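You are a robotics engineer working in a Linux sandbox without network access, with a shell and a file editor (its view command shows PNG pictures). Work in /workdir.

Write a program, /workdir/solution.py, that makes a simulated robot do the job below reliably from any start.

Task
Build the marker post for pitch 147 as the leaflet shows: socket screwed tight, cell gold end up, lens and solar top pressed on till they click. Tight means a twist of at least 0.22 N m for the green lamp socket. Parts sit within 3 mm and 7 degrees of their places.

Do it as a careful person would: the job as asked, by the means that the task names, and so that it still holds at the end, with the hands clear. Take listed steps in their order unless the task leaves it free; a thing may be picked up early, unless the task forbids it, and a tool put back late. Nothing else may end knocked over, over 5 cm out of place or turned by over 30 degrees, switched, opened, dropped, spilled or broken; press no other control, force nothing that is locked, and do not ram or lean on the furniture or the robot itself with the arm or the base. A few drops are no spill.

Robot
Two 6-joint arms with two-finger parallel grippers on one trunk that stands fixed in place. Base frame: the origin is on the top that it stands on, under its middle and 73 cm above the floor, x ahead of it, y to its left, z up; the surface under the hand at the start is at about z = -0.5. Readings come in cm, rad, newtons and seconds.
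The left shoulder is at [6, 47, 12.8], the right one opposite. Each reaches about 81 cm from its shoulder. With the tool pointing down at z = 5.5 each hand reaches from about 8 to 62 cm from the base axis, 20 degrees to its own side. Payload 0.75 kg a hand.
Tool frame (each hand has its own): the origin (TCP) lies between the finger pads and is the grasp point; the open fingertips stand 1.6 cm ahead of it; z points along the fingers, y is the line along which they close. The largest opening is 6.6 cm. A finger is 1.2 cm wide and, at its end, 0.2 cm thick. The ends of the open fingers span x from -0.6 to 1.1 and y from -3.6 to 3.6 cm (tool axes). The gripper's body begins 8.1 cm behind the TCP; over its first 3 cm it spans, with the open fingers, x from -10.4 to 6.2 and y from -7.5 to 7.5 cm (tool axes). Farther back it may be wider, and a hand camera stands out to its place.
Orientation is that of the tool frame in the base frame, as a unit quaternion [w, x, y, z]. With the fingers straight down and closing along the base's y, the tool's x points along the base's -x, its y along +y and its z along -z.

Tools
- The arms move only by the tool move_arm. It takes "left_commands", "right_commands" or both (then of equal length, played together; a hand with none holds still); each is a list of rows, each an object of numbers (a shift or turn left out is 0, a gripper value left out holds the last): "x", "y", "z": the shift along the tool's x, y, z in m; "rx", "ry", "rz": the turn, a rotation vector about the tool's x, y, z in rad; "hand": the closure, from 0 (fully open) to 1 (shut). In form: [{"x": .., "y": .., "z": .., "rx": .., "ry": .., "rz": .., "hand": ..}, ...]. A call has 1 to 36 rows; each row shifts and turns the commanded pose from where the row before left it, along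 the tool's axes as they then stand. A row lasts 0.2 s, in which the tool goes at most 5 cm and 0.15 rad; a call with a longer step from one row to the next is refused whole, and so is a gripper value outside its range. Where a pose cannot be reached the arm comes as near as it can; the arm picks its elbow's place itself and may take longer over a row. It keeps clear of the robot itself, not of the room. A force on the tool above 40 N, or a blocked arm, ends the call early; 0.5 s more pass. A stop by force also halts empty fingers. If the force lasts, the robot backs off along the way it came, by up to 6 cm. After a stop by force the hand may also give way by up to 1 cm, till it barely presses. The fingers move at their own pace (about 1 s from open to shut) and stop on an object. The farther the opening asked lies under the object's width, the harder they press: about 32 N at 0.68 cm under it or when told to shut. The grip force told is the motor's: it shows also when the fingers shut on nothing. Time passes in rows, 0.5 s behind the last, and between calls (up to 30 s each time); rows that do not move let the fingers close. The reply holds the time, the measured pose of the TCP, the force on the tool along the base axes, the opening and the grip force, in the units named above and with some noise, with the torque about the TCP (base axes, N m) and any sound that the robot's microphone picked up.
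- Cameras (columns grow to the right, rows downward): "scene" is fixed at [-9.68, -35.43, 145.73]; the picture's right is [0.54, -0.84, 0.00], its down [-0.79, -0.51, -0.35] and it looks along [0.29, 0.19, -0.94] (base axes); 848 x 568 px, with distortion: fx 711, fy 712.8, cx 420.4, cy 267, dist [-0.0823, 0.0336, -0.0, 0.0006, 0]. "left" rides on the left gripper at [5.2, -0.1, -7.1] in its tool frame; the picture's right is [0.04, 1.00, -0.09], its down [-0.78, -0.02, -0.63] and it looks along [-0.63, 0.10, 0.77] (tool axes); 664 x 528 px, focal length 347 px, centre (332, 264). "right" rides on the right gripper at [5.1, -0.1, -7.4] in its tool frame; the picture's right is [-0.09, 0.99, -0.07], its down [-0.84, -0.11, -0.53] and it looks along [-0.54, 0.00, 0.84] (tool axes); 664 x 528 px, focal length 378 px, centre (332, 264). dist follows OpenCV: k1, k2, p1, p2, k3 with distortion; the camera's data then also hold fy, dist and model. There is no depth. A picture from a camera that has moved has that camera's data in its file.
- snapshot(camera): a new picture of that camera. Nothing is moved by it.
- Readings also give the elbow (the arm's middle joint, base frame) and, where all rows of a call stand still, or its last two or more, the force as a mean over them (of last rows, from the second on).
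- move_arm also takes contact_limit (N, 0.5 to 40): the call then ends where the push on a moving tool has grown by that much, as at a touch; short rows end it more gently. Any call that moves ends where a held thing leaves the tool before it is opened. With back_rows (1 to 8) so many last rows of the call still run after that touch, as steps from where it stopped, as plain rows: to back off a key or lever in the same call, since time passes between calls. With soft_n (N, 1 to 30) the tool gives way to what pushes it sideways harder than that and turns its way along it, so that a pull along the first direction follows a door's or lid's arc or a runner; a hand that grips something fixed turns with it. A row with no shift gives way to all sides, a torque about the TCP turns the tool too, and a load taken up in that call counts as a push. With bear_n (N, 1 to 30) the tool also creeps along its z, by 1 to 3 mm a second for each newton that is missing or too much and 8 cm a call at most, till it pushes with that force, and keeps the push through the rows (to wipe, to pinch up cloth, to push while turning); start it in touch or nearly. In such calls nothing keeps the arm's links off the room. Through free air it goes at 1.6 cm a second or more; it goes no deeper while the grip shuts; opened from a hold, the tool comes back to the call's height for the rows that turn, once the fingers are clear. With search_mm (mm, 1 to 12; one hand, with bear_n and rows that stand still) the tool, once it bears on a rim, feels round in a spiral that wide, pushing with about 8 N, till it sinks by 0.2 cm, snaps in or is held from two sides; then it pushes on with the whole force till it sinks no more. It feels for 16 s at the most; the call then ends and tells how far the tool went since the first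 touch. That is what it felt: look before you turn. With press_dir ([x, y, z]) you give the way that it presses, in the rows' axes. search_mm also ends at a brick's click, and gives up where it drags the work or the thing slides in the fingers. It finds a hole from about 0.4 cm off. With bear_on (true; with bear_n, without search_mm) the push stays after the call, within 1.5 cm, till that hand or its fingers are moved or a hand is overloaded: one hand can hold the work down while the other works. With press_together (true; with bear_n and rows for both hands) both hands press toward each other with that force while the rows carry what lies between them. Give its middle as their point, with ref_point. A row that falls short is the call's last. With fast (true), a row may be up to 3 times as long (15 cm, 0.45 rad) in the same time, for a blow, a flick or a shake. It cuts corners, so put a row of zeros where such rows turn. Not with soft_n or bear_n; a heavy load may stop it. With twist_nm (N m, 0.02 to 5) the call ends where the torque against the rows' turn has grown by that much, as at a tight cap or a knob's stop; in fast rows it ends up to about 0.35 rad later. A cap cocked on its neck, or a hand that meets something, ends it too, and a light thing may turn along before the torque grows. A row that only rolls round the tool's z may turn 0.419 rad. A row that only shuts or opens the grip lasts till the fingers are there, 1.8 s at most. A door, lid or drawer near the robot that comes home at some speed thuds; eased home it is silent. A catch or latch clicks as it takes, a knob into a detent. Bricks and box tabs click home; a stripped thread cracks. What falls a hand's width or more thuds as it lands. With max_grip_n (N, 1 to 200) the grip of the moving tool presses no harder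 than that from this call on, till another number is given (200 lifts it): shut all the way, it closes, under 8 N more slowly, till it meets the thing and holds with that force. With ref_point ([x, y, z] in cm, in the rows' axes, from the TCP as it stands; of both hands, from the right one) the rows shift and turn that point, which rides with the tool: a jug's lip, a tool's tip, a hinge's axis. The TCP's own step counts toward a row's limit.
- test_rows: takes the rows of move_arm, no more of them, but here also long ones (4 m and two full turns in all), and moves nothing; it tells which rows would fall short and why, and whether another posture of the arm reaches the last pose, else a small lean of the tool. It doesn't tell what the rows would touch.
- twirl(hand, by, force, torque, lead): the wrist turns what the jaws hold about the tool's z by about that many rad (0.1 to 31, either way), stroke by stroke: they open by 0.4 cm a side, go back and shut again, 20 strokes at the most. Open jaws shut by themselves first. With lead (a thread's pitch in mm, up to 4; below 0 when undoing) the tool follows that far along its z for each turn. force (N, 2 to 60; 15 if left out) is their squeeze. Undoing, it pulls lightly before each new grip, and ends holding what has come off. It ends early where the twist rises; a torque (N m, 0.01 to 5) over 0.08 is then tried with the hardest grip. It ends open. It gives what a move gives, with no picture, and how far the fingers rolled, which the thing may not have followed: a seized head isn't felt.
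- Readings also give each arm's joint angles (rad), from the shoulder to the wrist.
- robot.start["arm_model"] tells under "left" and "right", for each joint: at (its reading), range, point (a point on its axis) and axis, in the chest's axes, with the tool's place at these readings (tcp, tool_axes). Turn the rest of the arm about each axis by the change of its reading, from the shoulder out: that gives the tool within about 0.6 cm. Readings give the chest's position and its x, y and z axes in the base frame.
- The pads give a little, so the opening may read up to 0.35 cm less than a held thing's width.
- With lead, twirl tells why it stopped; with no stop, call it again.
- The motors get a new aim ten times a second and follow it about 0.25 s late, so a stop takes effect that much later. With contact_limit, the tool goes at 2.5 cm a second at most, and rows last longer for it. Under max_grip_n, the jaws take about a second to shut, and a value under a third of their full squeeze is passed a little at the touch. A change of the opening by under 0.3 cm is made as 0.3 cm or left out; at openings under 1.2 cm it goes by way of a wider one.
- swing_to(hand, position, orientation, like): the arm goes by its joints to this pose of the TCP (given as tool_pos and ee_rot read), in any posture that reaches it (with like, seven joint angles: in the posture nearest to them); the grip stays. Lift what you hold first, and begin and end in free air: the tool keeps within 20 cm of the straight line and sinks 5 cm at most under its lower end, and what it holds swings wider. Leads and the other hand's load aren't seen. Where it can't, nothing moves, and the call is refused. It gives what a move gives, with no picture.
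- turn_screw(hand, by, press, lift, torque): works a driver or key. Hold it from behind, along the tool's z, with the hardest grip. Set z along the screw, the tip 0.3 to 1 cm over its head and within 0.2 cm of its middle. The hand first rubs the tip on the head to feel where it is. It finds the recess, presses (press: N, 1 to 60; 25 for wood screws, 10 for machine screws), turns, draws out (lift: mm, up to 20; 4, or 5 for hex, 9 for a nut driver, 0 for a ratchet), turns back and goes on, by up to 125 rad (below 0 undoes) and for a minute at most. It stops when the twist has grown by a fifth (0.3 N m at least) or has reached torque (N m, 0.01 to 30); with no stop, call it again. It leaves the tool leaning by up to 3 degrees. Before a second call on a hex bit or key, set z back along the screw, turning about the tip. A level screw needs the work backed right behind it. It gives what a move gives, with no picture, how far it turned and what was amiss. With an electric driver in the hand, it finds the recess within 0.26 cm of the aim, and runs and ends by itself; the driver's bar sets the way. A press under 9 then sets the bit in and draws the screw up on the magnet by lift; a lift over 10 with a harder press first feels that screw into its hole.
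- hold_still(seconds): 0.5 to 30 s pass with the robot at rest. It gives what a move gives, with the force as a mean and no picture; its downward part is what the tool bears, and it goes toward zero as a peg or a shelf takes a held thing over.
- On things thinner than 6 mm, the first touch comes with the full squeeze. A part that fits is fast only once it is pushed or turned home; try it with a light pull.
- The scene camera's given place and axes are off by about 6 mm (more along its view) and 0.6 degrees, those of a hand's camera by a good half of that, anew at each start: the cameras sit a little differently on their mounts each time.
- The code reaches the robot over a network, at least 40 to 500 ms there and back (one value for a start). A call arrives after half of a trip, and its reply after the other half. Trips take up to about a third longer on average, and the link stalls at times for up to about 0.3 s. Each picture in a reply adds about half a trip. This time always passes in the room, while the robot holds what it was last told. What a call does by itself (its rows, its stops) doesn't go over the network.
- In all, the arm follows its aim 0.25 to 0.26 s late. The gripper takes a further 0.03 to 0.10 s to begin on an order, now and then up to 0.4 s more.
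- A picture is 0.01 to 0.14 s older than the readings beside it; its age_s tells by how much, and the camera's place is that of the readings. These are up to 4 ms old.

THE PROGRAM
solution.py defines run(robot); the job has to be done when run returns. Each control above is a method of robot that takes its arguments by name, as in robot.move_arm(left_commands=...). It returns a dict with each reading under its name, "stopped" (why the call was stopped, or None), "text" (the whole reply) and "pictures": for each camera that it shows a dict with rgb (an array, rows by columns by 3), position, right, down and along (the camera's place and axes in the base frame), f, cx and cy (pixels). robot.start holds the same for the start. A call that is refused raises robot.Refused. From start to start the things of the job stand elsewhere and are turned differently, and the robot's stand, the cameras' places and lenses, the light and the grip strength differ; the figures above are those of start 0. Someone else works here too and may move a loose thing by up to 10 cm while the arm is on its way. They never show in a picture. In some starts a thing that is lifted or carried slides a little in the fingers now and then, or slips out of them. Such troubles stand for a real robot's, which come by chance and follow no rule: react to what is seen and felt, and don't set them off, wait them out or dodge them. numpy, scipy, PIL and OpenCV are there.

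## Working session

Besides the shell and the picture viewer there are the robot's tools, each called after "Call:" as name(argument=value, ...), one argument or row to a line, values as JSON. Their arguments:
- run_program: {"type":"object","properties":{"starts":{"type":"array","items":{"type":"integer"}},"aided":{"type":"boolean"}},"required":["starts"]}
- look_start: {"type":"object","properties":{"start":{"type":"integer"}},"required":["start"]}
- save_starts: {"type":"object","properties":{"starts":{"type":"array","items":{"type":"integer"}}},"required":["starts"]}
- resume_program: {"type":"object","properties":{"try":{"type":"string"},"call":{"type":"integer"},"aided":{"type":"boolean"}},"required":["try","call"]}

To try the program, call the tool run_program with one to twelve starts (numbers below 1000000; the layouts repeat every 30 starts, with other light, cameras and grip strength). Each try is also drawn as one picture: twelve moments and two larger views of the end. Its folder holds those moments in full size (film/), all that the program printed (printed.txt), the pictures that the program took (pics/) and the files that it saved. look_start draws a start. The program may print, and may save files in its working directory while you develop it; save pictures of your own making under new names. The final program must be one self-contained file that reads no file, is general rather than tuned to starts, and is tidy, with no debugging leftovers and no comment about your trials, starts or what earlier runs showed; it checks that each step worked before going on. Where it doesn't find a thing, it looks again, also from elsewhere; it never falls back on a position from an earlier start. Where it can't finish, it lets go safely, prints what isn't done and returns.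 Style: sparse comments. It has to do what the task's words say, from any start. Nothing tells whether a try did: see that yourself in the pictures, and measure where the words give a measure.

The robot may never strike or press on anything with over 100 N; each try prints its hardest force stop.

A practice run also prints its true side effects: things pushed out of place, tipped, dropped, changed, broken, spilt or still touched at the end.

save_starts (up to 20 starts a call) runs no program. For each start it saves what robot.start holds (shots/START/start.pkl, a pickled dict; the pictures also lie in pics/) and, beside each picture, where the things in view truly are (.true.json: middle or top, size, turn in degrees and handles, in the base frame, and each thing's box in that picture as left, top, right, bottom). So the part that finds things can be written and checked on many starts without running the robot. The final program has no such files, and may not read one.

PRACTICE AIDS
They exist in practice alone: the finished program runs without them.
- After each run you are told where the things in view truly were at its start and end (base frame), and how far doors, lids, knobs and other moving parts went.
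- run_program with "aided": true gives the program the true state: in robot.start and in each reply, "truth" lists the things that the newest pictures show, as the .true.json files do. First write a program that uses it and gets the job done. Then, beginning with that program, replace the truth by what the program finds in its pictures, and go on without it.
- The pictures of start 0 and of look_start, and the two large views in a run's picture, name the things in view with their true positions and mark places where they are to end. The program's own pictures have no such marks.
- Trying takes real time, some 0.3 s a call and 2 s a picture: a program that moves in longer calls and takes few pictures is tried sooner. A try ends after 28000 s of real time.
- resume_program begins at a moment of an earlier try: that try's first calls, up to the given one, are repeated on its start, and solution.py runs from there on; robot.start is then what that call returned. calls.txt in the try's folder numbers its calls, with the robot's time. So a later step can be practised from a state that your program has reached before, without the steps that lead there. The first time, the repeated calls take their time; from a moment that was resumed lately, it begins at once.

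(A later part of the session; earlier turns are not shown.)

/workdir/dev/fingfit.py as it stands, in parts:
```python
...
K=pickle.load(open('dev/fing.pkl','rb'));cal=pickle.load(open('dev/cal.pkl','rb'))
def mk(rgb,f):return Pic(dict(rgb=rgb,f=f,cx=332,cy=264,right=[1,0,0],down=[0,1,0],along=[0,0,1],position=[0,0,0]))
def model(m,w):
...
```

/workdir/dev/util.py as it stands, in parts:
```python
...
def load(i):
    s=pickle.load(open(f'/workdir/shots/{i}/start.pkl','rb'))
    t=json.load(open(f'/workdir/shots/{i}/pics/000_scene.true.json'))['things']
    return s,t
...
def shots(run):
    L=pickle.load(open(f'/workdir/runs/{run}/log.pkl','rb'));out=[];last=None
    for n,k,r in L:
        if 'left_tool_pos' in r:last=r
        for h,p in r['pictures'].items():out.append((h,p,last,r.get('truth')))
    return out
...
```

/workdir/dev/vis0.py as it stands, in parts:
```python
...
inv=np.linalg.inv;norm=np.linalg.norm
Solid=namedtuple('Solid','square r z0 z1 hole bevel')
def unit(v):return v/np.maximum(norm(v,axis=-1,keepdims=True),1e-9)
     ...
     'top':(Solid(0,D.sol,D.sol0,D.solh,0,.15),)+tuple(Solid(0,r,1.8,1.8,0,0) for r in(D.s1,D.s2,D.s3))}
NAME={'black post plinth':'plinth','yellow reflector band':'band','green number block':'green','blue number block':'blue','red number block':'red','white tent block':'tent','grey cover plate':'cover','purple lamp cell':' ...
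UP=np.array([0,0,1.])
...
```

```bash
mkdir -p /workdir/src; cd /workdir; cat > src/a_geom.py <<'E'
"""Builds the marker post in the order that its leaflet shows. Lengths are in cm, poses are 4 x 4 matrices."""
import itertools
from collections import namedtuple
from functools import lru_cache

import cv2
import numpy as np
from numpy.linalg import inv, norm
from scipy.optimize import least_squares
from scipy.spatial.transform import Rotation

X, Y, Z = range(3)
UP = np.array([0., 0., 1.])
DEG = np.pi / 180
EYE = np.eye(4)
rng = np.random.default_rng(0)


class Trouble(Exception):
    """A step did not work."""


# ---------------------------------------------------------------- geometry

def frame(axes, origin):
    pose = np.eye(4)
    pose[:3, :3], pose[:3, 3] = axes, origin
    return pose


def shift(x=0., y=0., z=0.):
    return frame(EYE[:3, :3], (x, y, z))


def spin(axis, angle):
    i, j = (axis + 1) % 3, (axis + 2) % 3
    pose = np.zeros(np.shape(angle) + (4, 4))
    pose[..., axis, axis] = pose[..., 3, 3] = 1
    pose[..., i, i] = pose[..., j, j] = np.cos(angle)
    pose[..., j, i] = np.sin(angle)
    pose[..., i, j] = -pose[..., j, i]
    return pose


def twist(v):
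    return frame(cv2.Rodrigues(np.array(v[3:], float))[0], v[:3])


def untwist(pose):
    return np.r_[pose[:3, 3], Rotation.from_matrix(pose[:3, :3]).as_rotvec()]


def apply(pose, points):
    return np.asarray(points) @ pose[:3, :3].T + pose[:3, 3]


def apply_each(poses, points):
    return points @ poses[..., :3, :3].swapaxes(-1, -2) + poses[..., None, :3, 3]


def unit(v):
    return v / np.maximum(norm(v, axis=-1, keepdims=True), 1e-9)


def yaw_of(pose):
    return np.arctan2(pose[1, 0], pose[0, 0])


def lean_of(pose):
    return np.arccos(np.clip(pose[2, 2], -1, 1))


def wrap(angle, period=2 * np.pi):
    return (angle + period / 2) % period - period / 2


def between(a, b, step=1.):
    """Poses on the straight way from a to b, without a."""
    v = untwist(inv(a) @ b)
    n = int(max(norm(v[:3]), 20 * norm(v[3:])) / step) + 1
    return np.array([a @ twist(v * i / n) for i in range(1, n + 1)])


Box = namedtuple("Box", "pose half radius")


def distance(boxes, points):
    """Signed distance from each point to the nearest box; a box's upright edges are rounded by its radius."""
    flat = points.reshape(-1, 3)
    nearest = np.full(len(flat), 99.)
    for box in boxes:
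        d = abs((flat - box.pose[:3, 3]) @ box.pose[:3, :3]) - box.half
        out = np.maximum(d, 0)
        side = np.hypot(out[:, X], out[:, Y]) + np.minimum(np.maximum(d[:, X], d[:, Y]), 0) - box.radius
        gap = np.hypot(np.maximum(side, 0), out[:, Z]) + np.minimum(np.maximum(side, d[:, Z]), 0)
        nearest = np.minimum(nearest, gap)
    return nearest.reshape(points.shape[:-1])


# ---------------------------------------------------------------- the parts

Solid = namedtuple("Solid", "square r z0 z1 hole bevel")


def sleeve(r, height):
    return Solid(True, r, 0, height, 1.04, .13),


SHAPES = {
    "foot": (Solid(True, 8, 0, 3.33, 0, .24), Solid(True, .985, 3.33, 21.43, 0, .05),
             Solid(False, .48, 21.43, 22.88, 0, .08)),
    "plinth": sleeve(2.8, 1.78), "band": sleeve(2.58, 1.18), "cover": sleeve(2.81, .98),
    "green": sleeve(2.41, 3.18), "blue": sleeve(2.41, 3.18), "red": sleeve(2.41, 3.18), "tent": sleeve(2.41, 3.18),
    "socket": (Solid(False, 2.35, 0, 2.17, 0, .06), Solid(False, 2.07, 2.17, 2.95, .97, .12)),
    "cell": (Solid(False, .88, 0, 4.13, 0, .02), Solid(False, .88, 4.13, 4.76, 0, .05),
             Solid(False, .3, 4.76, 5, 0, 0)),
    "ring": (Solid(False, 1.54, 0, 1.55, .95, 0),),
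    "lens": (Solid(False, 2.445, 0, 5.07, 2.125, 0),),
    "top": (Solid(False, 2.82, .63, 1.75, 0, .15),) + tuple(Solid(False, r, 1.8, 1.8, 0, 0) for r in (2.4, 1.68, .9)),
}


class Thing:
    """A part or the foot. Its frame has the origin in the middle of its underside and z along its axis."""

    def __init__(self, kind, pose, scale):
        self.kind, self.pose, self.scale = kind, pose, scale
        self.fitted = False

    @property
    def shape(self):
        return [Solid(s.square, *(self.scale * v for v in s[1:])) for s in SHAPES[self.kind]]

    @property
    def square(self):
        return SHAPES[self.kind][0].square

    @property
    def radius(self):
        return self.shape[0].r

    @property
    def height(self):
        return self.shape[-1].z1

    @property
    def middle(self):
        return apply(self.pose, UP * self.height / 2)

    def boxes(self):
        solids = self.shape if self.kind == "foot" else [Solid(self.square, self.radius, 0, self.height, 0, 0)]
        return [Box(self.pose @ shift(z=(s.z0 + s.z1) / 2), (s.r * s.square, s.r * s.square, (s.z1 - s.z0) / 2),
                    s.r * (not s.square)) for s in solids]


E
cat > src/b_arm.py <<'E'
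# ---------------------------------------------------------------- the arms

LOW = np.array([-3.054, -1.815, .035, -3.054, .1, -3.054])
HIGH = np.array([3.054, 1.22, 3.106, 3.054, 2.199, 3.054])
ELBOW, WRIST, HAND = shift(5.955, 0, 30), shift(z=30), shift(z=19.97)
DEAD_BAND = np.array([.003, .009, .006, .002, .002, .003])
OPEN = 6.6
PINCH = np.array([.3, 0, 1.3])

# Balls (x, y, z, radius) that cover the links.
UPPER_BALLS = np.array([(0, 0, z, 4.5) for z in (12, 18, 24, 30)])
FORE_BALLS = np.array([(0, 0, z, 4.5) for z in (0, 6, 12, 18, 24, 30)])
HAND_BALLS = np.array([(-.5, 0, -16, 3.8), (-1.7, 0, -11.8, 3), (-5.5, 0, -12, 1.6)]
                      + [(0, y, -8.8, 2.3) for y in (-6, -3, 0, 3, 6)]
                      + [(x, y, z, 1.5) for x, z in ((-9.6, -11), (-7.8, -11.9)) for y in (-1, 1)])
FINGER_BALLS = np.array([(.3, .1, 1.1, .55), (.3, .5, 0, .85), (.3, 1, -1.6, 1.3),
                         (1.6, 1.4, -4, 1.5), (-1.2, 1.4, -4, 1.5), (0, 1.6, -6.2, 2.2)])


def chain(q):
    """Frames of upper arm, forearm and tool, seen from the shoulder."""
    a = np.moveaxis(q, -1, 0)
    upper = spin(Z, a[0]) @ spin(Y, a[1])
    fore = upper @ ELBOW @ spin(Y, a[2])
    return upper, fore, fore @ WRIST @ spin(Z, a[3]) @ spin(Y, a[4]) @ spin(Z, a[5]) @ HAND


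def unchain(tool):
    """Joint angles for a tool frame; the elbow is straight where it is too far away."""
    w = tool[..., :3, 3] - HAND[Z, 3] * tool[..., :3, Z]
    upper, kink, fore = norm(ELBOW[:3, 3]), np.arctan2(ELBOW[X, 3], ELBOW[Z, 3]), WRIST[Z, 3]
    bend = np.arccos(np.clip(((w * w).sum(-1) - upper ** 2 - fore ** 2) / (2 * upper * fore), -1, 1))
    waist = np.arctan2(w[..., Y], w[..., X])
    pitch = (np.arctan2(norm(w[..., :2], axis=-1), w[..., Z])
             - np.arctan2(fore * np.sin(bend), upper + fore * np.cos(bend)))
    m = spin(Y, -pitch - bend) @ spin(Z, -waist) @ tool
    return np.stack([waist, pitch - kink, bend + kink, np.arctan2(m[..., Y, Z], m[..., X, Z]),
                     np.arccos(np.clip(m[..., Z, Z], -1, 1)), np.arctan2(m[..., Z, Y], -m[..., Z, X])], -1)


def leeway(q):
    """How far the joints are from their limits and the elbow from being straight."""
    return np.minimum(np.minimum(q - LOW, HIGH - q).min(-1), (q[..., 2] - .4) / 2)


def attitude(heading, tilt):
    """The tool pointing down, leaning by tilt so that the fingers point to the camera's side, which is heading."""
    return spin(Z, heading) @ spin(Y, np.pi - tilt) @ spin(Z, np.pi)


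class Arm:
    def __init__(self, robot, side):
        self.robot, self.side = robot, side
        self.outward = 1 if side == "left" else -1
        self.shoulder = shift(6, 47 * self.outward, 12.81)
        self.errors = np.zeros(12)
        self.load = self.hold = None
        self.sounds = ""
        self.read(robot.start)
        self.aim = self.q
        self.mount = self.told_mount = inv(self.told) @ camera_frame(robot.start["pictures"][side])

    def read(self, reply):
        axes = Rotation.from_quat(reply[self.side + "_ee_rot"], scalar_first=True).as_matrix()
        self.told = frame(axes, reply[self.side + "_tool_pos"])
        self.q = unchain(inv(self.shoulder) @ self.told)
        self.width = reply[self.side + "_grip_width"]
        self.force = np.array(reply[self.side + "_ft_force"])
        self.torque = np.array(reply[self.side + "_ft_torque"])

    def links(self, q, errors=None):
        """True link frames at the joint readings q; errors are those of the shoulder's frame and of the readings."""
        errors = self.errors if errors is None else errors
        base = self.shoulder @ twist(errors[:6])
        return [base @ link for link in chain(q + errors[6:])]

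    def solve(self, tool):
        return unchain(inv(self.shoulder @ twist(self.errors[:6])) @ tool) - self.errors[6:]

    @property
    def tool(self):
        return self.links(self.q)[2]

    def hand_balls(self, width, fingers=True):
        finger = FINGER_BALLS[0 if fingers else 3:] + [0, width / 2, 0, 0]
        return np.vstack([HAND_BALLS, np.r_[self.mount[:3, 3] - .3 * self.mount[:3, Z], .9],
                          finger, finger * [1, -1, 1, 1]])

    def balls(self, q, hand):
        sets = UPPER_BALLS, FORE_BALLS, hand
        centres = [apply_each(link, balls[:, :3]) for link, balls in zip(self.links(q), sets)]
        return np.concatenate(centres, -2), np.concatenate(sets)[:, 3]

    def rows(self, path):
        poses = chain(np.vstack([self.aim, path]))[2]
        rows = []
        for a, b in zip(poses, poses[1:]):
            for c in between(a, b, 2.9):
                rows.append(dict(zip(("x", "y", "z", "rx", "ry", "rz"),
                                     (untwist(inv(a) @ c) / [100, 100, 100, 1, 1, 1]).tolist())))
                a = c
        return rows

    def send(self, path, closure=None, **options):
        """Plays joint aims as rows; a call that ends early or falls short is trouble."""
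        rows = self.rows(path)
        if closure is not None:
            rows[0]["hand"] = float(closure)
        for i in range(0, len(rows), 36):
            reply = self.robot.move_arm(**{self.side + "_commands": rows[i:i + 36]}, **options)
            self.read(reply)
            self.reply = reply
            if reply["stopped"] or "out of reach" in reply["text"]:
                self.aim = self.q
                raise Trouble(f"the {self.side} arm stopped: {reply['stopped'] or 'out of reach'}")
        self.aim = path[-1]

    def follow(self, path, learn=.3):
        """Tracks joint readings, leading each joint by its dead band and learning from where it comes to rest."""
        path = np.asarray(path)
        lead = DEAD_BAND * np.tanh(np.diff(np.vstack([self.q, path]), axis=0) / .003)
        self.send(path + lead)
        self.aim = self.aim - learn * np.clip(path[-1] - self.q, -.02, .02)

    def line(self, goal, step=1., learn=.3):
        path = self.solve(between(self.tool, goal, step))
        if leeway(path).min() < min(.015, leeway(self.q) - .01) or abs(np.diff(np.vstack([self.q, path]), axis=0)).max() > 1:
            raise Trouble(f"the {self.side} arm cannot go straight there")
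        self.follow(path, learn)

    def settle(self, goal, slack=(.1, .1, .1), turn=.012, tries=12):
        """Corrects until the pinch point is where the goal has it; slack is along the base's axes."""
        for _ in range(tries):
            miss = apply(self.tool, PINCH) - apply(goal, PINCH)
            if (abs(miss) < slack).all() and norm(untwist(inv(goal) @ self.tool)[3:]) < turn:
                return True
            self.line(goal, learn=.2)
        return False

    def grip(self, width, **options):
        self.send([self.aim] * 3, closure=np.clip(1 - width / OPEN, 0, 1), **options)

    def rest(self, seconds=.5):
        self.reply = self.robot.hold_still(seconds=seconds)
        self.read(self.reply)

    def look(self):
        self.rest()
        return View(self, self.robot.snapshot(camera=self.side)["pictures"][self.side])


E
cat > src/c_vision.py <<'E'
# ---------------------------------------------------------------- edges in pictures

FINGER_EDGES = np.array([[(1.643, 1.996, -2.5), (.83, .16, 1.59)], [(.83, 0, 1.59), (-.156, 0, 1.6)],
                         [(-.156, 0, 1.6), (-2.014, .513, -3.5)]])
FINGER_HULLS = (np.array([(.83, .16, 1.6), (.83, 0, 1.6), (-.16, 0, 1.6), (-2.6, .66, -5), (1.9, 2.55, -3.7),
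                          (1.9, .5, -3.7), (-2.6, 2.5, -5)]),
                np.array([(x, y, z) for x, z in ((1.9, -2.8), (2.9, -3.8), (3.2, -4.7), (2.9, -5.7), (-2.7, -5),
                                                 (-2, -8)) for y in (.55, 2.65)]))


def camera_frame(picture):
    axes = np.stack([picture["right"], picture["down"], picture["along"]], 1)
    return frame(Rotation.from_matrix(axes).as_matrix(), picture["position"])


def both_fingers(points, width):
    return [(points + [0, width / 2, 0]) * [1, side, 1] for side in (1, -1)]


@lru_cache(None)
def loop(square, n):
    """Points round a unit square or circle, with their outward normals and their tangents."""
    if square:
        normal = np.repeat([[1., 0, 0], [0, 1, 0], [-1, 0, 0], [0, -1, 0]], n, 0)
        tangent = np.cross(UP, normal)
        return normal + tangent * np.tile(np.linspace(-.85, .85, n), 4)[:, None], normal, tangent
    angle = (np.arange(4 * n) + .5) * np.pi / 2 / n
    normal = np.c_[np.cos(angle), np.sin(angle), 0 * angle]
    return normal, normal, np.cross(UP, normal)


def crossing(square, r, points, rays):
    """Where rays enter and leave an endless upright prism."""
    p, v = points[:, :2], rays[:, :2]
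    if square:
        a, b = (-r - p) / v, (r - p) / v
        return np.minimum(a, b).max(1), np.maximum(a, b).min(1)
    a, b = (v * v).sum(1), (p * v).sum(1)
    d = b * b - a * ((p * p).sum(1) - r * r)
    root = np.sign(d) * np.sqrt(abs(d))
    return (-b - root) / a, (-b + root) / a


def hidden(shape, points, eye, grow=-.02):
    rays = eye - points
    rays[abs(rays) < 1e-6] = 1e-6
    covered = np.zeros(len(points), bool)
    for s in shape:
        if s.z1 > s.z0:
            g = grow - .45 * s.bevel * (grow < 0)
            a, b = (s.z0 - g - points[:, Z]) / rays[:, Z], (s.z1 + g - points[:, Z]) / rays[:, Z]
            enter, leave = crossing(s.square, s.r + g, points, rays)
            enter = np.maximum(np.maximum(enter, np.minimum(a, b)), 0)
            leave = np.minimum(np.minimum(leave, np.maximum(a, b)), 1)
            hit = leave > enter
            if s.hole:
                hole_enter, hole_leave = crossing(s.square, s.hole - grow, points, rays)
                hit &= (hole_enter > enter) | (hole_leave < leave)
            covered |= hit
    return covered


def outline(shape, eye):
    """Points, tangents and weights of the edges of a shape that can be seen from the eye."""
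    found = []

    def edge(corner, tangent, face_a, face_b, bevel):
        ray = eye - corner
        sees_a, sees_b = (ray * face_a).sum(1) > 0, (ray * face_b).sum(1) > 0
        across, out = unit(np.cross(tangent, ray)), unit(face_a + face_b)
        graze = np.where((sees_a != sees_b)[:, None], across * np.sign((across * out).sum(1))[:, None], out)
        found.append((corner + bevel * (graze - face_a - face_b), tangent,
                      np.where(sees_a != sees_b, 1, (.5 if bevel else 1) * (sees_a & sees_b))))

    for s in shape:
        ring, normal, tangent = loop(s.square, int(np.clip(4.5 * s.r, 6, 18)))
        edge(ring * s.r + UP * s.z1, tangent, normal, UP, s.bevel)
        if s.z1 - s.z0 < .3:
            continue
        edge(ring * s.r + UP * s.z0, tangent, normal, -UP, s.bevel)
        if s.hole:
            ring, normal, tangent = loop(s.square, int(np.clip(4.5 * s.hole, 7, 18)))
            edge(ring * s.hole + UP * s.z1, tangent, -normal, UP, 0)
            edge(ring * s.hole + UP * s.z0, tangent, -normal, -UP, 0)
        n = int(np.clip(2 * (s.z1 - s.z0), 3, 20))
        levels = (s.z0 + (s.z1 - s.z0) * (np.arange(n) + .5) / n)[:, None] * UP
        if s.square:
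            _, a, b = loop(True, n)
            edge(s.r * (a + b) + np.tile(levels, (4, 1)), UP + 0 * a, a, b, s.bevel)
        elif norm(eye[:2]) > s.r:
            for side in (-1, 1):
                angle = np.arctan2(eye[Y], eye[X]) + side * np.arccos(s.r / norm(eye[:2]))
                found.append((levels + [s.r * np.cos(angle), s.r * np.sin(angle), 0], UP + 0 * levels, np.ones(n)))
    points, tangents, weights = map(np.concatenate, zip(*found))
    keep = (weights > 0) & (abs((unit(eye - points) * tangents).sum(1)) < .97) & ~hidden(shape, points, eye)
    return points[keep], tangents[keep], weights[keep]


def sample(image, uv):
    uv = np.asarray(uv, np.float32)
    flat = uv.reshape(-1, 2)
    grid = np.resize(flat, (len(flat) // 1024 + 1, min(len(flat) + 1, 1024), 2))
    values = cv2.remap(image, grid, None, cv2.INTER_LINEAR)
    return values.reshape(-1, *image.shape[2:])[:len(flat)].reshape(uv.shape[:-1] + image.shape[2:])


@lru_cache(12)
def slopes(view):
    image = cv2.GaussianBlur(view.rgb.astype(np.float32), (0, 0), .7)
    gain = 1 / (8 * (25 + cv2.GaussianBlur(image.mean(2), (0, 0), 5)))[..., None]
    return cv2.Sobel(image, -1, 1, 0) * gain, cv2.Sobel(image, -1, 0, 1) * gain


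class View:
    """A picture from a hand's camera."""

    def __init__(self, arm, picture):
        self.arm, self.rgb, self.f = arm, picture["rgb"], picture["f"]
        self.centre = np.array([picture["cx"], picture["cy"]]) - .5
        self.q, self.width = arm.q, arm.width
        self.mask_fingers()

    def mask_fingers(self):
        free = np.zeros(self.rgb.shape[:2], np.uint8)
        free[1:-1, 1:-1] = 1
        for hull in FINGER_HULLS:
            for points in both_fingers(hull, self.width):
                uv = self.pixels(apply(inv(self.arm.mount), points))
                cv2.fillConvexPoly(free, cv2.convexHull(uv.round().astype(np.int32)), 0)
        self.free = cv2.erode(free, np.ones((9, 9)))

    @property
    def tool(self):
        return self.arm.links(self.q)[2]

    @property
    def pose(self):
        return self.tool @ self.arm.mount

    def pixels(self, seen):
        return seen[..., :2] / np.maximum(seen[..., 2:], .1) * self.f + self.centre

    def project(self, points):
        return self.pixels(apply(inv(self.pose), points))

    def strength(self, uv, normals):
        """Contrast across edges with the given normals; uv has a row of places for each normal."""
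        gx, gy = (sample(g, uv) for g in slopes(self))
        nx, ny = normals.T.astype(np.float32)[..., None, None]
        across = ((gx * nx + gy * ny) ** 2).sum(2)
        return np.sqrt(across) * (across / ((gx * gx + gy * gy).sum(2) + 1e-6)) ** 2 * sample(self.free, uv)

    def seek(self, uv, normals, reach):
        """Offset to the likeliest edge along each normal, and the trust in it."""
        offsets = np.arange(-np.ceil(reach) - 1, np.ceil(reach) + 1.5)
        g = self.strength(uv[:, None] + offsets[:, None] * normals[:, None], normals)
        a, b, c = g[:, :-2], g[:, 1:-1], g[:, 2:]
        peak = (b > a) & (b >= c) & (b > .008)
        best = np.arange(len(g)), (peak * b / (b + .12) * np.exp(-(offsets[1:-1] / reach) ** 2)).argmax(1)
        a, b, c = a[best], b[best], c[best]
        fraction = np.clip(.5 * (a - c) / np.minimum(a - 2 * b + c, -1e-9), -1, 1)
        return offsets[best[1] + 1] + fraction, peak[best] * b / (b + .03)

    def edges(self, thing, pose, others=()):
        """The thing's visible edge points (in its own frame), their pixels, pixel normals and weights."""
        camera = self.pose
        relative = inv(camera) @ pose
        points, tangents, weights = outline(thing.shape, inv(relative)[:3, 3])
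        seen = apply(relative, points)
        uv = self.pixels(seen)
        keep = (seen[:, Z] > 2) & (sample(self.free, uv) > 0)
        ray = unit(pose[:3, 3] - camera[:3, 3])
        for other in others:
            near = other.kind == "foot" or thing.kind == "foot" or norm(np.cross(other.middle - camera[:3, 3], ray)) < 10
            if near and other is not thing and other.kind != "lens":
                back = inv(other.pose)
                keep &= ~hidden(other.shape, apply(back @ pose, points), apply(back, camera[:3, 3]),
                                -.02 if other.fitted and thing.fitted else .1)
        return points[keep], uv[keep], pixel_normals(seen, tangents @ relative[:3, :3].T)[keep], weights[keep]

    def gradient(self, relative, points, normals):
        """Change of the pixels along their normals with a twist of the points' frame."""
        seen = apply(relative, points)
        g = np.c_[normals, -(normals * seen[:, :2]).sum(1) / seen[:, Z]] * self.f / seen[:, 2:] @ relative[:3, :3]
        return np.c_[g, np.cross(points, g)]


def pixel_normals(seen, tangents):
    t = unit(tangents[:, :2] * seen[:, 2:] - seen[:, :2] * tangents[:, 2:])
    return np.c_[-t[:, Y], t[:, X]]


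def robust_step(gradient, offsets, weights, width, stiffness, pull):
    """Least squares that discounts outliers, with a prior that pulls the step toward pull."""
    step = np.zeros(gradient.shape[1])
    for _ in range(5):
        trust = weights / (1 + ((offsets - gradient @ step) / width) ** 2) ** 2
        step = np.linalg.solve(gradient.T @ (gradient * trust[:, None]) + stiffness,
                               gradient.T @ (trust * offsets) + stiffness @ pull)
    return step, trust


def fit(things, views, others, doubt, pivot=None, reaches=(12, 8, 5, 3, 2, 2)):
    """The motion that best lays the things' edges on those in the views, and the share of the edges that then match.

    doubt tells how far the things may have shifted along and turned about the axes of the pivot frame."""
    pivot = shift(*things[0].middle) if pivot is None else pivot
    change, share = EYE, 0.
    for reach in reaches:
        found = []
        for view, thing in itertools.product(views, things):
            local = inv(pivot) @ thing.pose
            points, uv, normals, weights = view.edges(thing, pivot @ change @ local, others)
            if len(points):
                offsets, trust = view.seek(uv, normals, reach)
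                found.append((view.gradient(inv(view.pose) @ pivot @ change, apply(local, points), normals),
                              offsets, trust * weights, weights))
        if sum(len(f[1]) for f in found) < 15:
            return EYE, 0.
        gradient, offsets, trust, weights = map(np.concatenate, zip(*found))
        step, trust = robust_step(gradient, offsets, trust, .3 * reach + .4, np.diag(np.power(doubt, -2.)),
                                  -untwist(change))
        change, share = change @ twist(step), trust.sum() / weights.sum()
    return pivot @ change @ inv(pivot), share


def find_mount(arm, views):
    """Sets the camera's true place on the hand from the open fingers, which stay sharp in the mean of many views."""
    rgb = np.exp(sum(np.log(view.rgb + np.float32(8)) for view in views) / len(views))
    mean = View(arm, dict(rgb=rgb, f=views[0].f, cx=views[0].centre[X] + .5, cy=views[0].centre[Y] + .5))
    mean.free[5:-5, 5:-5] = 1
    ends = np.concatenate(both_fingers(FINGER_EDGES, OPEN))
    points = np.concatenate([np.linspace(a, b, 18)[2:-2] for a, b in ends])
    tangents = np.repeat(unit(ends[:, 1] - ends[:, 0]), 14, 0)
    change = EYE
    for reach in (40, 30, 20, 12, 6, 3, 2):
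        relative = inv(arm.told_mount) @ change
        seen = apply(relative, points)
        normals = pixel_normals(seen, tangents @ relative[:3, :3].T)
        offsets, trust = mean.seek(mean.pixels(seen), normals, reach)
        step, _ = robust_step(mean.gradient(relative, points, normals), offsets, trust ** 2, reach / 2,
                              np.diag([1.] * 3 + [3e4] * 3), -untwist(change))
        change = change @ twist(step)
    arm.mount = inv(change) @ arm.told_mount
    for view in views:
        view.mask_fingers()


E
python3 - <<'E'
import pickle
L=pickle.load(open('/workdir/runs/008_start0/log.pkl','rb'))
print(L[10][2]['text']);print([l for l in L if l[0]=='hold_still'][0][2]['text'])
for l in pickle.load(open('/workdir/runs/003_start0/log.pkl','rb')):
    if l[0]=='test_rows':print(l[2]['text'][:400])
E
```

```text
t: 13.7
left_tool_pos: [25.97, 29.92, 33.9]
left_ee_rot: [0.0, 0.002, 1.0, 0.002]
left_ft_force: [1.3, -2.1, 1.2]
left_ft_torque: [-0.03, -0.06, 0.03]
left_grip_width: 6.61
left_gripper_force: 0.1
left_joint angles: [0.71, -0.253, 0.0, 1.464, -0.002, 1.932, 0.705]
left_elbow: [4.72, 48.1, 43.3]
right_tool_pos: [33.45, -18.21, 32.83]
right_ee_rot: [-0.255, 0.654, 0.668, 0.249]
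right_ft_force: [0.5, 0.0, -0.3]
right_ft_torque: [0.06, -0.01, -0.02]
right_grip_width: 6.61
right_gripper_force: 0.0
right_joint angles: [0.508, -0.127, 0.0, 1.55, 0.648, 1.37, 2.039]
right_elbow: [7.78, -46.0, 43.3]
right joints allow a turn about the tool's z of: [0.873, -5.061]
chest position: [-0.0, -0.01, 12.82]
chest axes: [[1.0, 0.0, 0.0], [0.0, 1.0, 0.0], [0.0, 0.0, 1.0]]
t: 9.1
left_tool_pos: [25.97, 29.92, 33.9]
left_ee_rot: [0.0, 0.002, 1.0, 0.002]
left_ft_force: [1.4, -1.4, 0.6]
left_mean force: [2.04, -1.76, 1.31]
left_ft_torque: [-0.04, -0.12, 0.02]
left_grip_width: 6.61
left_gripper_force: 0.0
left_joint angles: [0.71, -0.253, 0.0, 1.464, -0.002, 1.932, 0.705]
left_elbow: [4.72, 48.1, 43.3]
right_tool_pos: [33.27, -18.02, 32.74]
right_ee_rot: [-0.259, 0.646, 0.675, 0.247]
right_ft_force: [3.5, 2.8, 1.5]
right_mean force: [3.34, 1.91, 2.06]
right_ft_torque: [-0.06, 0.05, 0.08]
right_grip_width: 6.61
right_gripper_force: 0.1
right_joint angles: [0.511, -0.12, 0.0, 1.548, 0.653, 1.381, 2.021]
right_elbow: [8.02, -45.91, 43.32]
chest position: [-0.0, -0.01, 12.82]
chest axes: [[1.0, 0.0, 0.0], [0.0, 1.0, 0.0], [0.0, 0.0, 1.0]]
right hand would fall short: row 1 (row 1: joint 5 at its end (1 is at the shoulder); short by 19.4 cm and 0.0 rad; no clear posture reaches the last pose from here)
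```

```bash
cd /workdir; cat > src/d_plan.py <<'E'
# ---------------------------------------------------------------- moving clear of things

MAST = [Box(shift(z=3), (0, 0, 5), 5.8), Box(shift(-8, 0, 33) @ spin(Y, -.31), (0, 0, 28), 3),
        Box(shift(-14, 0, 62), (6, 6, 9), 3)]


class Space:
    """What one arm has to keep clear of."""

    def __init__(self, bench, arm, skip=()):
        self.arm, self.table = arm, bench.table
        self.boxes = MAST + bench.fixtures + [box for thing in bench.things if thing not in skip
                                              and thing is not arm.load for box in thing.boxes()]
        self.bases = []
        for other in bench.arms:
            x, y, _ = other.shoulder[:3, 3]
            self.bases += [Box(shift(x - 3.7, y, 0), (16.3, 11, 1), 0), Box(shift(x - 4, y, 4), (4, 0, 4.5), 7.5),
                           Box(shift(x, y, 12), (0, 0, 4), 6)]
            if other is not arm:
                centres, radii = other.balls(other.q, np.array([(-2, 0, -10, 10), (0, 0, -2, 5.5)]))
                self.boxes += [Box(shift(*c), (0, 0, r), r) for c, r in zip(centres, radii)]

    def clearance(self, q, hand):
        centres, radii = self.arm.balls(q, hand)
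        gap = np.minimum(distance(self.boxes, centres), centres[..., Z] - self.table) - radii
        links, own = centres[..., :len(radii) - len(hand) - 2, :], centres[..., -len(hand):, :]
        to_links = norm(own[..., None, :] - links[..., None, :, :], axis=-1).min(-1) - 3
        return np.minimum(gap.min(-1), (np.minimum(distance(self.bases, own), to_links) - hand[:, 3]).min(-1))

    def route(self, goal, hand, margin):
        """Corners of a free way in joint space, found by growing a tree from each end."""
        ends = np.array([self.arm.q, goal])
        tight = self.clearance(ends, hand) - .3

        def free(a, b):
            q = np.linspace(a, b, int(span(a, b) / 2) + 2)
            need = np.minimum((tight + .15 * span(q[:, None], ends)).min(1), margin)
            return (self.clearance(q, hand) >= need).all()

        trees = [[[ends[0]]], [[ends[1]]]]
        for attempt in range(500):
            spread = min(attempt * .02, .8) * np.array([.5, .7, .7, 1, 1, 1])
            via = ends[0] + rng.uniform() * (ends[1] - ends[0]) + rng.normal(0, spread)
            via = np.clip(via, LOW + .05, HIGH - .05) if attempt else via
            if attempt and (leeway(via) < .04 or self.clearance(via, hand) < margin):
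                continue
            joined = 0
            for tree in trees:
                branch = min(tree, key=lambda way: span(way[-1], via))
                if free(branch[-1], via):
                    tree.append(branch + [via])
                    joined += 1
            if joined == 2:
                way, i = trees[0][-1] + trees[1][-1][-2::-1], 1
                while i < len(way) - 1:
                    if free(way[i - 1], way[i + 1]):
                        del way[i]
                    else:
                        i += 1
                return way
        raise Trouble(f"no free way for the {self.arm.side} arm")


def span(a, b):
    """Roughly how far the hand moves between two postures."""
    return norm((a - b) * [50, 50, 45, 25, 25, 20], axis=-1)


def load_balls(thing, hold):
    r = min(thing.radius, thing.height / 2) * 1.2
    ring = loop(thing.square, 3)[0] * max(thing.radius - .7 * r, 0)
    points = np.vstack([ring + UP * z for z in (.8 * r, thing.height - .8 * r)])
    return np.c_[apply(hold, points), np.full(len(points), r)]


def travel(bench, arm, goal, margin=3.):
    """Takes the arm to a posture through free air."""
    hand = arm.hand_balls(arm.width)
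    if arm.load:
        hand = np.vstack([hand, load_balls(arm.load, arm.hold)])
    for attempt in range(3):
        way = Space(bench, arm).route(goal, hand, margin + 2 * attempt)
        path = []
        for a, b in zip(way, way[1:]):
            eased = (1 - np.cos(np.linspace(0, np.pi, int(span(a, b) / 1.9) + 3)[1:])) / 2
            path.extend(a + (b - a) * eased[:, None])
        try:
            return arm.follow(path, learn=.4)
        except Trouble:
            if arm.reply["stopped"]:
                raise
    raise Trouble(f"the {arm.side} arm cannot get there")


E
cat > dev/x0.py <<'E'
import pickle,time
np.set_printoptions(precision=2,suppress=True,linewidth=220)
NAME={'black post plinth':'plinth','yellow reflector band':'band','green number block':'green','blue number block':'blue','red number block':'red','white tent block':'tent','grey cover plate':'cover','purple lamp cell':'cell','white light ring':'ring','green lamp socket':'socket','clear lamp lens':'lens','black solar top':'top','marker post foot':'foot'}
class Spy:
    def __init__(s,r):s.r=r;s.start=r.start;s.Refused=r.Refused;s.n=0;s.truth=r.start.get('truth')
    def __getattr__(s,k):
        def f(**a):
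            s.n+=1;r=getattr(s.r,k)(**a)
            if k=='snapshot':s.truth=r.get('truth')
            for l in r['text'].split('\n'):
                if k not in('snapshot',) and not l.startswith(('t:','left_','right_','chest','left joints','right joints')):print('   >>',s.n,k,l[:300])
            return r
        return f
class B0:
    def __init__(s,robot,run):
        s.arms=[Arm(robot,h) for h in('left','right')];c=CAL[run]
        for a in s.arms:
            a.errors=np.array(c[a.side][0]);a.mount=np.array(c[a.side][1])
        s.scale=c['scale'];s.things=[Thing(k,np.array(T),s.scale) for k,T in c['things']];s.table=s.things[0].pose[2,3]
        L=c['leaf'];T=shift(*L['centre'])@spin(Z,L['yaw']*DEG)
        s.fixtures=[Box(T@shift(0,4,0),np.array(L['size'])/2-[0,4,0],0),Box(T@shift(0,65,0),(200,50,200),0)];s.foot=s.get('foot')
    def get(s,k):return [t for t in s.things if t.kind==k and not t.fitted][0]
def park(b,arm):travel(b,arm,np.array([0,-.55,1.7,0,1.7,arm.q[5]]))
def grasp_pose(thing,heading,tilt):
    low=PINCH[Z]*np.cos(tilt)-PINCH[X]*np.sin(tilt);low=max(1.6*np.cos(tilt)-x*np.sin(tilt) for x in(-.16,.83))-low
    h=max(low+.2,{'socket':1.3,'cell':3.4,'lens':3,'top':1.2}.get(thing.kind,thing.height/2/thing.scale)*thing.scale)
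    return shift(z=h)@spin(Z,heading)@shift(x=-.2*thing.square)@attitude(0,tilt)@shift(*-PINCH)
def choose(b,thing,z0,z1,tilts):
    best=[]
    hs=np.arange(4)*np.pi/2 if thing.square else np.arange(24)*np.pi/12
    for arm in b.arms:
        sp=Space(b,arm,[thing])
        for tilt in tilts:
            G=[grasp_pose(thing,h,tilt*DEG) for h in hs]
            def sc(P,zs):
                q=arm.solve(np.array([[P@shift(z=z)@g for z in zs] for g in G]));return q,np.minimum(leeway(q).min(1),.25)-(abs(np.diff(q,axis=1)).max((1,2))>1)
            q,l=sc(thing.pose,np.linspace(0,8,5));c=sp.clearance(q,arm.hand_balls(OPEN,False)).min(1);s=np.minimum(l,c*.15)
            q2,l2=sc(b.foot.pose,np.linspace(z0,z1+4,8));l2=l2-.01*q2[:,-1,1]
            best.append((min(s.max(),l2.max())-.004*abs(tilt-tilts[0]),arm,G[s.argmax()],hs[l2.argmax()]-hs[s.argmax()],tilt))
    return max(best,key=lambda x:x[0])
def inhand(b,arm,tag=''):
    v=arm.look();t=arm.load;t.pose=arm.tool@arm.hold
    ch,sh=fit([t],[v],[],[.3,.05,.3,.02,.1,.02],arm.tool@shift(*PINCH),(25,18,12,8,5,3,2,2));t.pose=ch@t.pose;P=arm.tool@shift(*PINCH)
    arm.hold=inv(arm.tool)@t.pose;print(' inhand',tag,arm.robot.n,untwist(inv(P)@ch@P)*[10,10,10,57,57,57],round(sh,2),'w',arm.width);dbg(v,[t]);return v
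def dbg(v,ts,others=()):
    im=v.rgb[...,::-1].copy()
    for t in ts:
        for u in v.edges(t,t.pose,others)[1]:cv2.circle(im,tuple(u.round().astype(int)),1,(255,0,255),-1)
    cv2.imwrite('d%04d.jpg'%v.arm.robot.n,im)
def pick(b,arm,t,G):
    for o in b.arms:
        if o is not arm and abs(o.q[0])>.1:park(b,o)
    travel(b,arm,arm.solve(t.pose@shift(z=8)@G))
    for k in range(2):
        v=arm.look();tr=[x for x in arm.robot.truth if NAME.get(x['name'])==t.kind];x=min(tr,key=lambda x:norm(x['centre']-t.middle),default=None)
        if x is None:arm.robot.snapshot(camera='scene');x=min([x for x in arm.robot.truth if NAME.get(x['name'])==t.kind],key=lambda x:norm(x['centre']-t.middle))
        if norm(x['centre']-t.middle)>1:print('MOVED');t.pose=shift(*x['centre'][:2],b.table)@spin(Z,x['yaw']*DEG);arm.line(shift(z=4)@arm.tool);return False
        ch,sh=fit([t],[v],b.things,[.3,.3,.02,1e-4,1e-4,.05 if t.square else 1e-4]);print(' look',(apply(ch,t.middle)-t.middle)*10,round(sh,2));t.pose=ch@t.pose
        if k==0:arm.line(t.pose@shift(z=3)@G)
    arm.settle(t.pose@shift(z=2)@G,(.15,.15,.5));arm.line(t.pose@shift(z=.4)@G);n=arm.robot.n;ok=arm.settle(t.pose@G,(.1,.1,.08));print(' settle',ok,arm.robot.n-n,arm.force)
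    arm.grip(2*t.radius+.4);arm.grip(0);arm.rest();print(' grip',arm.width,2*t.radius,arm.reply[arm.side+'_gripper_force'],(apply(arm.tool,PINCH)-apply(t.pose@G,PINCH))*10)
    arm.load=t;arm.hold=inv(arm.tool)@t.pose;arm.hold[1,3]=0;arm.line(shift(z=8)@arm.tool);inhand(b,arm,'lift');return True
def post(b,arm,z):
    v=inhand(b,arm,'post');S=[t for t in b.things if t.fitted];pv=b.foot.pose@shift(z=z)
    ch,sh=fit(S,[v],b.things,[.3,.3,.03,.001,.001,.03],pv);print(' post',untwist(inv(pv)@ch@pv)*[10,10,10,57,57,57],round(sh,2))
    for t in S:t.pose=ch@t.pose
    dbg(v,S+[arm.load],b.things)
def miss(arm,P):return untwist(inv(P)@arm.tool@arm.hold)
def show(arm,P,tag):print('  ',tag,arm.robot.n,(miss(arm,P)*[10,10,10,57,57,57]).round(1),arm.force,arm.torque)
def align(arm,P,tol=.035,tries=15):
    for k in range(tries):
        m=miss(arm,P)
        if abs(m[:2]).max()<tol and abs(m[2])<.15 and norm(m[3:])<.012:break
        arm.line(P@inv(arm.hold),learn=.2)
    print('   align',k,(miss(arm,P)*10)[:3])
def begin(b):
    for a in b.arms:
        v=unit((a.shoulder-a.tool)[:3,3]*[1,1,0]);a.line(shift(*4*v+5*UP)@a.tool)
    for a in b.arms:park(b,a)
    b.foot.fitted=True
def square(b,t,level):
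    top=b.foot.shape[1].z1;s,arm,G,turn,tilt=choose(b,t,level,top,[40,36,32,25,15] if level>12 else [40,38])
    print(t.kind,arm.side,round(s,2),tilt)
    if s<0:return False
    if not pick(b,arm,t,G):return square(b,t,level)
    P=lambda z:b.foot.pose@shift(z=z)@spin(Z,turn);T=lambda z:P(z)@inv(arm.hold)
    fw=unit(T(0)[:3,2]*[1,1,0]);travel(b,arm,arm.solve(shift(*-2*fw)@T(top+4)));arm.line(shift(*4*fw)@T(top+2.6));post(b,arm,top)
    arm.line(T(top+2.4));align(arm,P(top+2),.2);arm.line(T(top+.5));post(b,arm,top)
    for peck in range(5):
        align(arm,P(top+.25));off=np.zeros(2)
        for k in range(8):
            arm.line(P(top-.6)@shift(*off)@inv(arm.hold),.2,learn=0);show(arm,P(top),'push');m=miss(arm,P(top))
            if m[2]<-.35:break
            off-=m[:2]+.06*np.tanh(m[:2]/.02)
        inhand(b,arm,'push')
        if miss(arm,P(top))[2]<-.3:break
    else:raise Trouble('no')
    for z in np.linspace(top-1.5,level+.1,int((top-level)/2.5)+2):arm.line(T(z),.5,learn=0);show(arm,P(z),'down')
    inhand(b,arm,'down');arm.grip(OPEN);arm.load=None;t.pose=P(level);t.fitted=True;arm.line(shift(*-7*fw+3*UP)@arm.tool);return True
E
cat > dev/x1.py <<'E'
def run(robot):
    robot=Spy(robot);f=[t for t in robot.truth if 'foot' in t['name']][0];b=B0(robot,min(CAL,key=lambda r:abs(CAL[r]['things'][-1][1][1][3]-f['centre'][1])))
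    begin(b);level=b.foot.shape[0].z1
    for k in('plinth','band','green','blue','red','band','tent','cover'):
        t=b.get(k)
        if square(b,t,level):level+=t.height
E
cat > dev/mkcal.py <<'E'
exec(''.join(open('src/%s.py'%f).read() for f in('a_geom','b_arm','c_vision')))
import pickle,types
from dev.util import shots
np.set_printoptions(precision=3,suppress=True,linewidth=220)
cal=pickle.load(open('dev/cal.pkl','rb'));Dt,dim=pickle.load(open('dev/ba.pkl','rb'));out={}
for run in list(Dt)[:3]:
    S=shots(run);rb=types.SimpleNamespace(start=S[0][2]);o=out[run]=dict(scale=float(Dt[run][2]),things=[(n,T.round(4).tolist()) for n,m,T in Dt[run][1]],leaf=[t for t in S[0][3] if t['name']=='leaflet'][0])
    for h in('left','right'):
        a=Arm(rb,h);V=[]
        for g,c,r,t in S:
            if g==h and r[h+'_grip_width']>6.5 and len(V)<12:a.read(r);V.append(View(a,c))
        find_mount(a,V);c=cal[run,h];d=c['d'].copy();d[5]+=untwist(c['X']@inv(a.mount))[5];print(a.mount[:3,3],untwist(c['X']@inv(a.mount)))
        o[h]=(np.r_[untwist(inv(a.shoulder)@c['B']@a.shoulder),d].round(5).tolist(),a.mount.round(6).tolist())
open('dev/xcal.py','w').write('CAL=%r\n'%out)
E
python3 dev/mkcal.py; cat src/[a-d]_*.py dev/xcal.py dev/x0.py dev/x1.py > solution.py
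```

```text
[ 5.348 -0.005 -7.394] [-0.004 -0.004  0.037  0.002  0.001  0.002]
[ 5.504  0.096 -8.1  ] [-0.013 -0.001  0.068 -0.002 -0.001 -0.003]
[ 5.655  0.11  -7.99 ] [-0.021 -0.01   0.022  0.001 -0.001  0.008]
[ 5.306 -0.085 -7.142] [ 0.008 -0.004 -0.015  0.001  0.001  0.001]
[ 5.136 -0.189 -7.286] [-0.004 -0.002  0.001  0.003 -0.002  0.   ]
[ 5.223  0.463 -7.108] [-0.006  0.     0.011 -0.002 -0.001 -0.001]
```

Call:
run_program(
  starts=[0],
  aided=true,
)

```text
start 0: the program ran to its end; ended at 841 s after 581 calls; force stops 0; side effects: none; picture: runs/009_start0/film.png
truly, at the start (base frame, cm): black post plinth middle [27.5, 12.4, 0.3], turned 151.0 degrees; yellow reflector band middle [23.8, -52.8, 0.0], turned 134.0 degrees; green number block middle [53.1, -51.2, 1.0], turned 152.0 degrees; blue number block middle [48.4, -1.0, 1.0], turned 140.0 degrees; red number block middle [0.8, 19.7, 1.0], turned -23.0 degrees; yellow reflector band middle [17.4, -1.8, 0.0], turned 5.0 degrees; white tent block middle [43.6, 15.7, 1.0], turned -110.0 degrees; grey cover plate middle [44.8, -17.5, 0.0], turned -88.0 degrees; purple lamp cell middle [32.2, -28.3, 1.8], turned 54.0 degrees; white light ring middle [20.5, 22.8, 0.2], turned -72.0 degrees; green lamp socket middle [27.8, -41.5, 0.9], turned 157.0 degrees; clear lamp lens middle [18.0, -13.1, 1.8], turned -77.0 degrees; black solar top middle [44.0, -27.0, 0.3], turned -76.0 degrees; marker post foot middle [30.9, -8.5, 10.0], turned -80.0 degrees; leaflet middle [57.8, 26.3, 11.9], turned -80.0 degrees
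truly, at the end (base frame, cm): black post plinth middle [30.5, -5.7, 3.6], turned -167.0 degrees; yellow reflector band middle [30.5, -5.7, 4.9], turned 103.0 degrees; green number block middle [30.5, -5.7, 7.0], turned 13.0 degrees; blue number block middle [30.5, -5.7, 9.9], turned 102.0 degrees; red number block middle [32.7, -12.8, 4.2], turned 114.0 degrees; yellow reflector band middle [27.0, -12.0, 3.3], turned -8.0 degrees; white tent block middle [33.4, -11.6, 7.2], turned 104.0 degrees; grey cover plate middle [31.9, -8.7, 5.3], turned 173.0 degrees; purple lamp cell middle [32.2, -28.3, 1.8], turned 54.0 degrees; white light ring middle [20.5, 22.8, 0.2], turned -72.0 degrees; clear lamp lens middle [18.0, -13.1, 1.8], turned -77.0 degrees; black solar top middle [44.0, -27.0, 0.3], turned -76.0 degrees; marker post foot middle [30.5, -5.7, 10.0], turned -78.0 degrees
.3 -0.4] [  2.7 -11.3   4.6] [ 0.2   0.1  -0.01]
 inhand down 487 [ -1.6    0.82  -3.09   0.79 -13.17   0.06] 0.21 w 4.3
cover right 0.25 40
 look [-0.1  -0.27 -0.03] 0.68
 look [ 0.28  0.1  -0.01] 0.57
 settle True 1 [-1.4 -2.3  1.5]
 grip 5.08 5.156284161053159 32.3 [ 0.01  0.04 -0.74]
 inhand lift 506 [ 0.67 -0.1  -0.68  0.06 -0.13  0.03] 0.59 w 5.08
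 inhand post 510 [ 0.06  0.07 -0.08  0.12 -0.08  0.13] 0.5 w 5.08
 post [-2.38 -0.05  0.05  0.01  0.01  0.41] 0.17
   align 1 [ 0.02  0.72 -0.68]
 inhand post 515 [ 0.05 -0.04 -0.08 -0.16 -0.46 -0.07] 0.58 w 5.08
 post [ 1.03 -0.99  0.02  0.   -0.01 -1.66] 0.11
   align 14 [1.09 0.52 0.  ]
   push 531 [ 1.6  0.2 -5.1 -0.1  0.  -0.1] [ 2.3 -2.5  8.6] [0.23 0.14 0.03]
 inhand push 533 [ 0.57 -0.16 -2.6   0.39  6.68 -0.87] 0.37 w 5.08
   align 14 [-2.2  -2.89  1.08]
   push 549 [-4.  -1.1  2.6  0.5  0.8  0.5] [-0.5 -2.8  6.3] [0.05 0.11 0.07]
   push 550 [ 1.   1.8 -1.   0.5  0.8  0.2] [2.6 1.4 5.9] [0.11 0.07 0.09]
   push 551 [ 1.   1.5 -1.2  0.3  0.8 -0.5] [ 1.7 -1.2  3.9] [ 0.23  0.03 -0.01]
   push 552 [ 1.1  1.6 -1.1  0.4  0.6 -0.5] [ 2.9 -1.1  5.1] [0.11 0.12 0.05]
   push 553 [ 1.1  1.8 -1.1  0.7  0.7 -1.2] [ 4.7 -1.2  4.4] [ 0.17 -0.04 -0.05]
   push 554 [ 0.7  0.5 -1.   0.3  0.7 -1.6] [ 2.8 -1.6  4.6] [ 0.24  0.04 -0.06]
   push 555 [ 0.5  0.4 -0.9  0.6  0.7 -1. ] [ 2.9 -3.5  6.1] [0.08 0.07 0.04]
   push 556 [ 0.4  0.4 -0.8  0.5  0.7 -1.3] [ 4.3 -4.   5.7] [0.11 0.05 0.03]
 inhand push 558 [-0.41  0.02 -0.44 -0.19 -3.88  0.14] 0.31 w 5.08
   align 7 [-0.35 -0.33  0.19]
   push 566 [-1.4 -0.2 -0.2  0.2  0.4  0.1] [ 0.7 -0.8  4.5] [0.   0.06 0.07]
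   push 567 [ 0.6  0.3 -2.   0.   0.3  0.2] [2.3 0.4 3.1] [0.02 0.04 0.06]
   push 568 [ 0.9  1.3 -2.2  0.2  0.2 -0. ] [ 0.9 -2.8  5.4] [0.13 0.13 0.17]
   push 569 [ 0.7  1.3 -2.2  0.3  0.4 -0.4] [ 2.3 -1.3  6.5] [0.18 0.15 0.12]
   push 570 [ 0.6  1.4 -2.2  0.3  0.4 -0.6] [ 2.3 -1.9  6.2] [0.12 0.11 0.07]
   push 571 [ 0.6  1.4 -2.3  0.4  0.6 -0.9] [ 2.1 -1.6  6. ] [0.11 0.07 0.09]
   push 572 [ 0.5  0.4 -2.4  0.1  0.3 -1.6] [ 3.9 -0.1  4.6] [0.1  0.1  0.03]
   push 573 [ 0.5  0.3 -2.5  0.1  0.2 -1.8] [ 2.9 -2.8  5.8] [ 0.23  0.15 -0.03]
 inhand push 575 [-0.4   0.01  0.66 -0.3   0.01 -0.17] 0.31 w 5.08
   down 576 [ 0.7  3.   6.9  0.6  0.8 -0.4] [-0.1 -5.   8.2] [0.2  0.12 0.12]
   down 577 [ 1.3  2.9  1.7 -0.2  0.4 -0.6] [-2.4 -2.3  1.2] [ 0.16 -0.01 -0.04]
 inhand down 579 [ 3.04  0.18 -4.54 -0.26  0.85  0.67] 0.28 w 5.08
   >> 580 move_arm heard: thud
```

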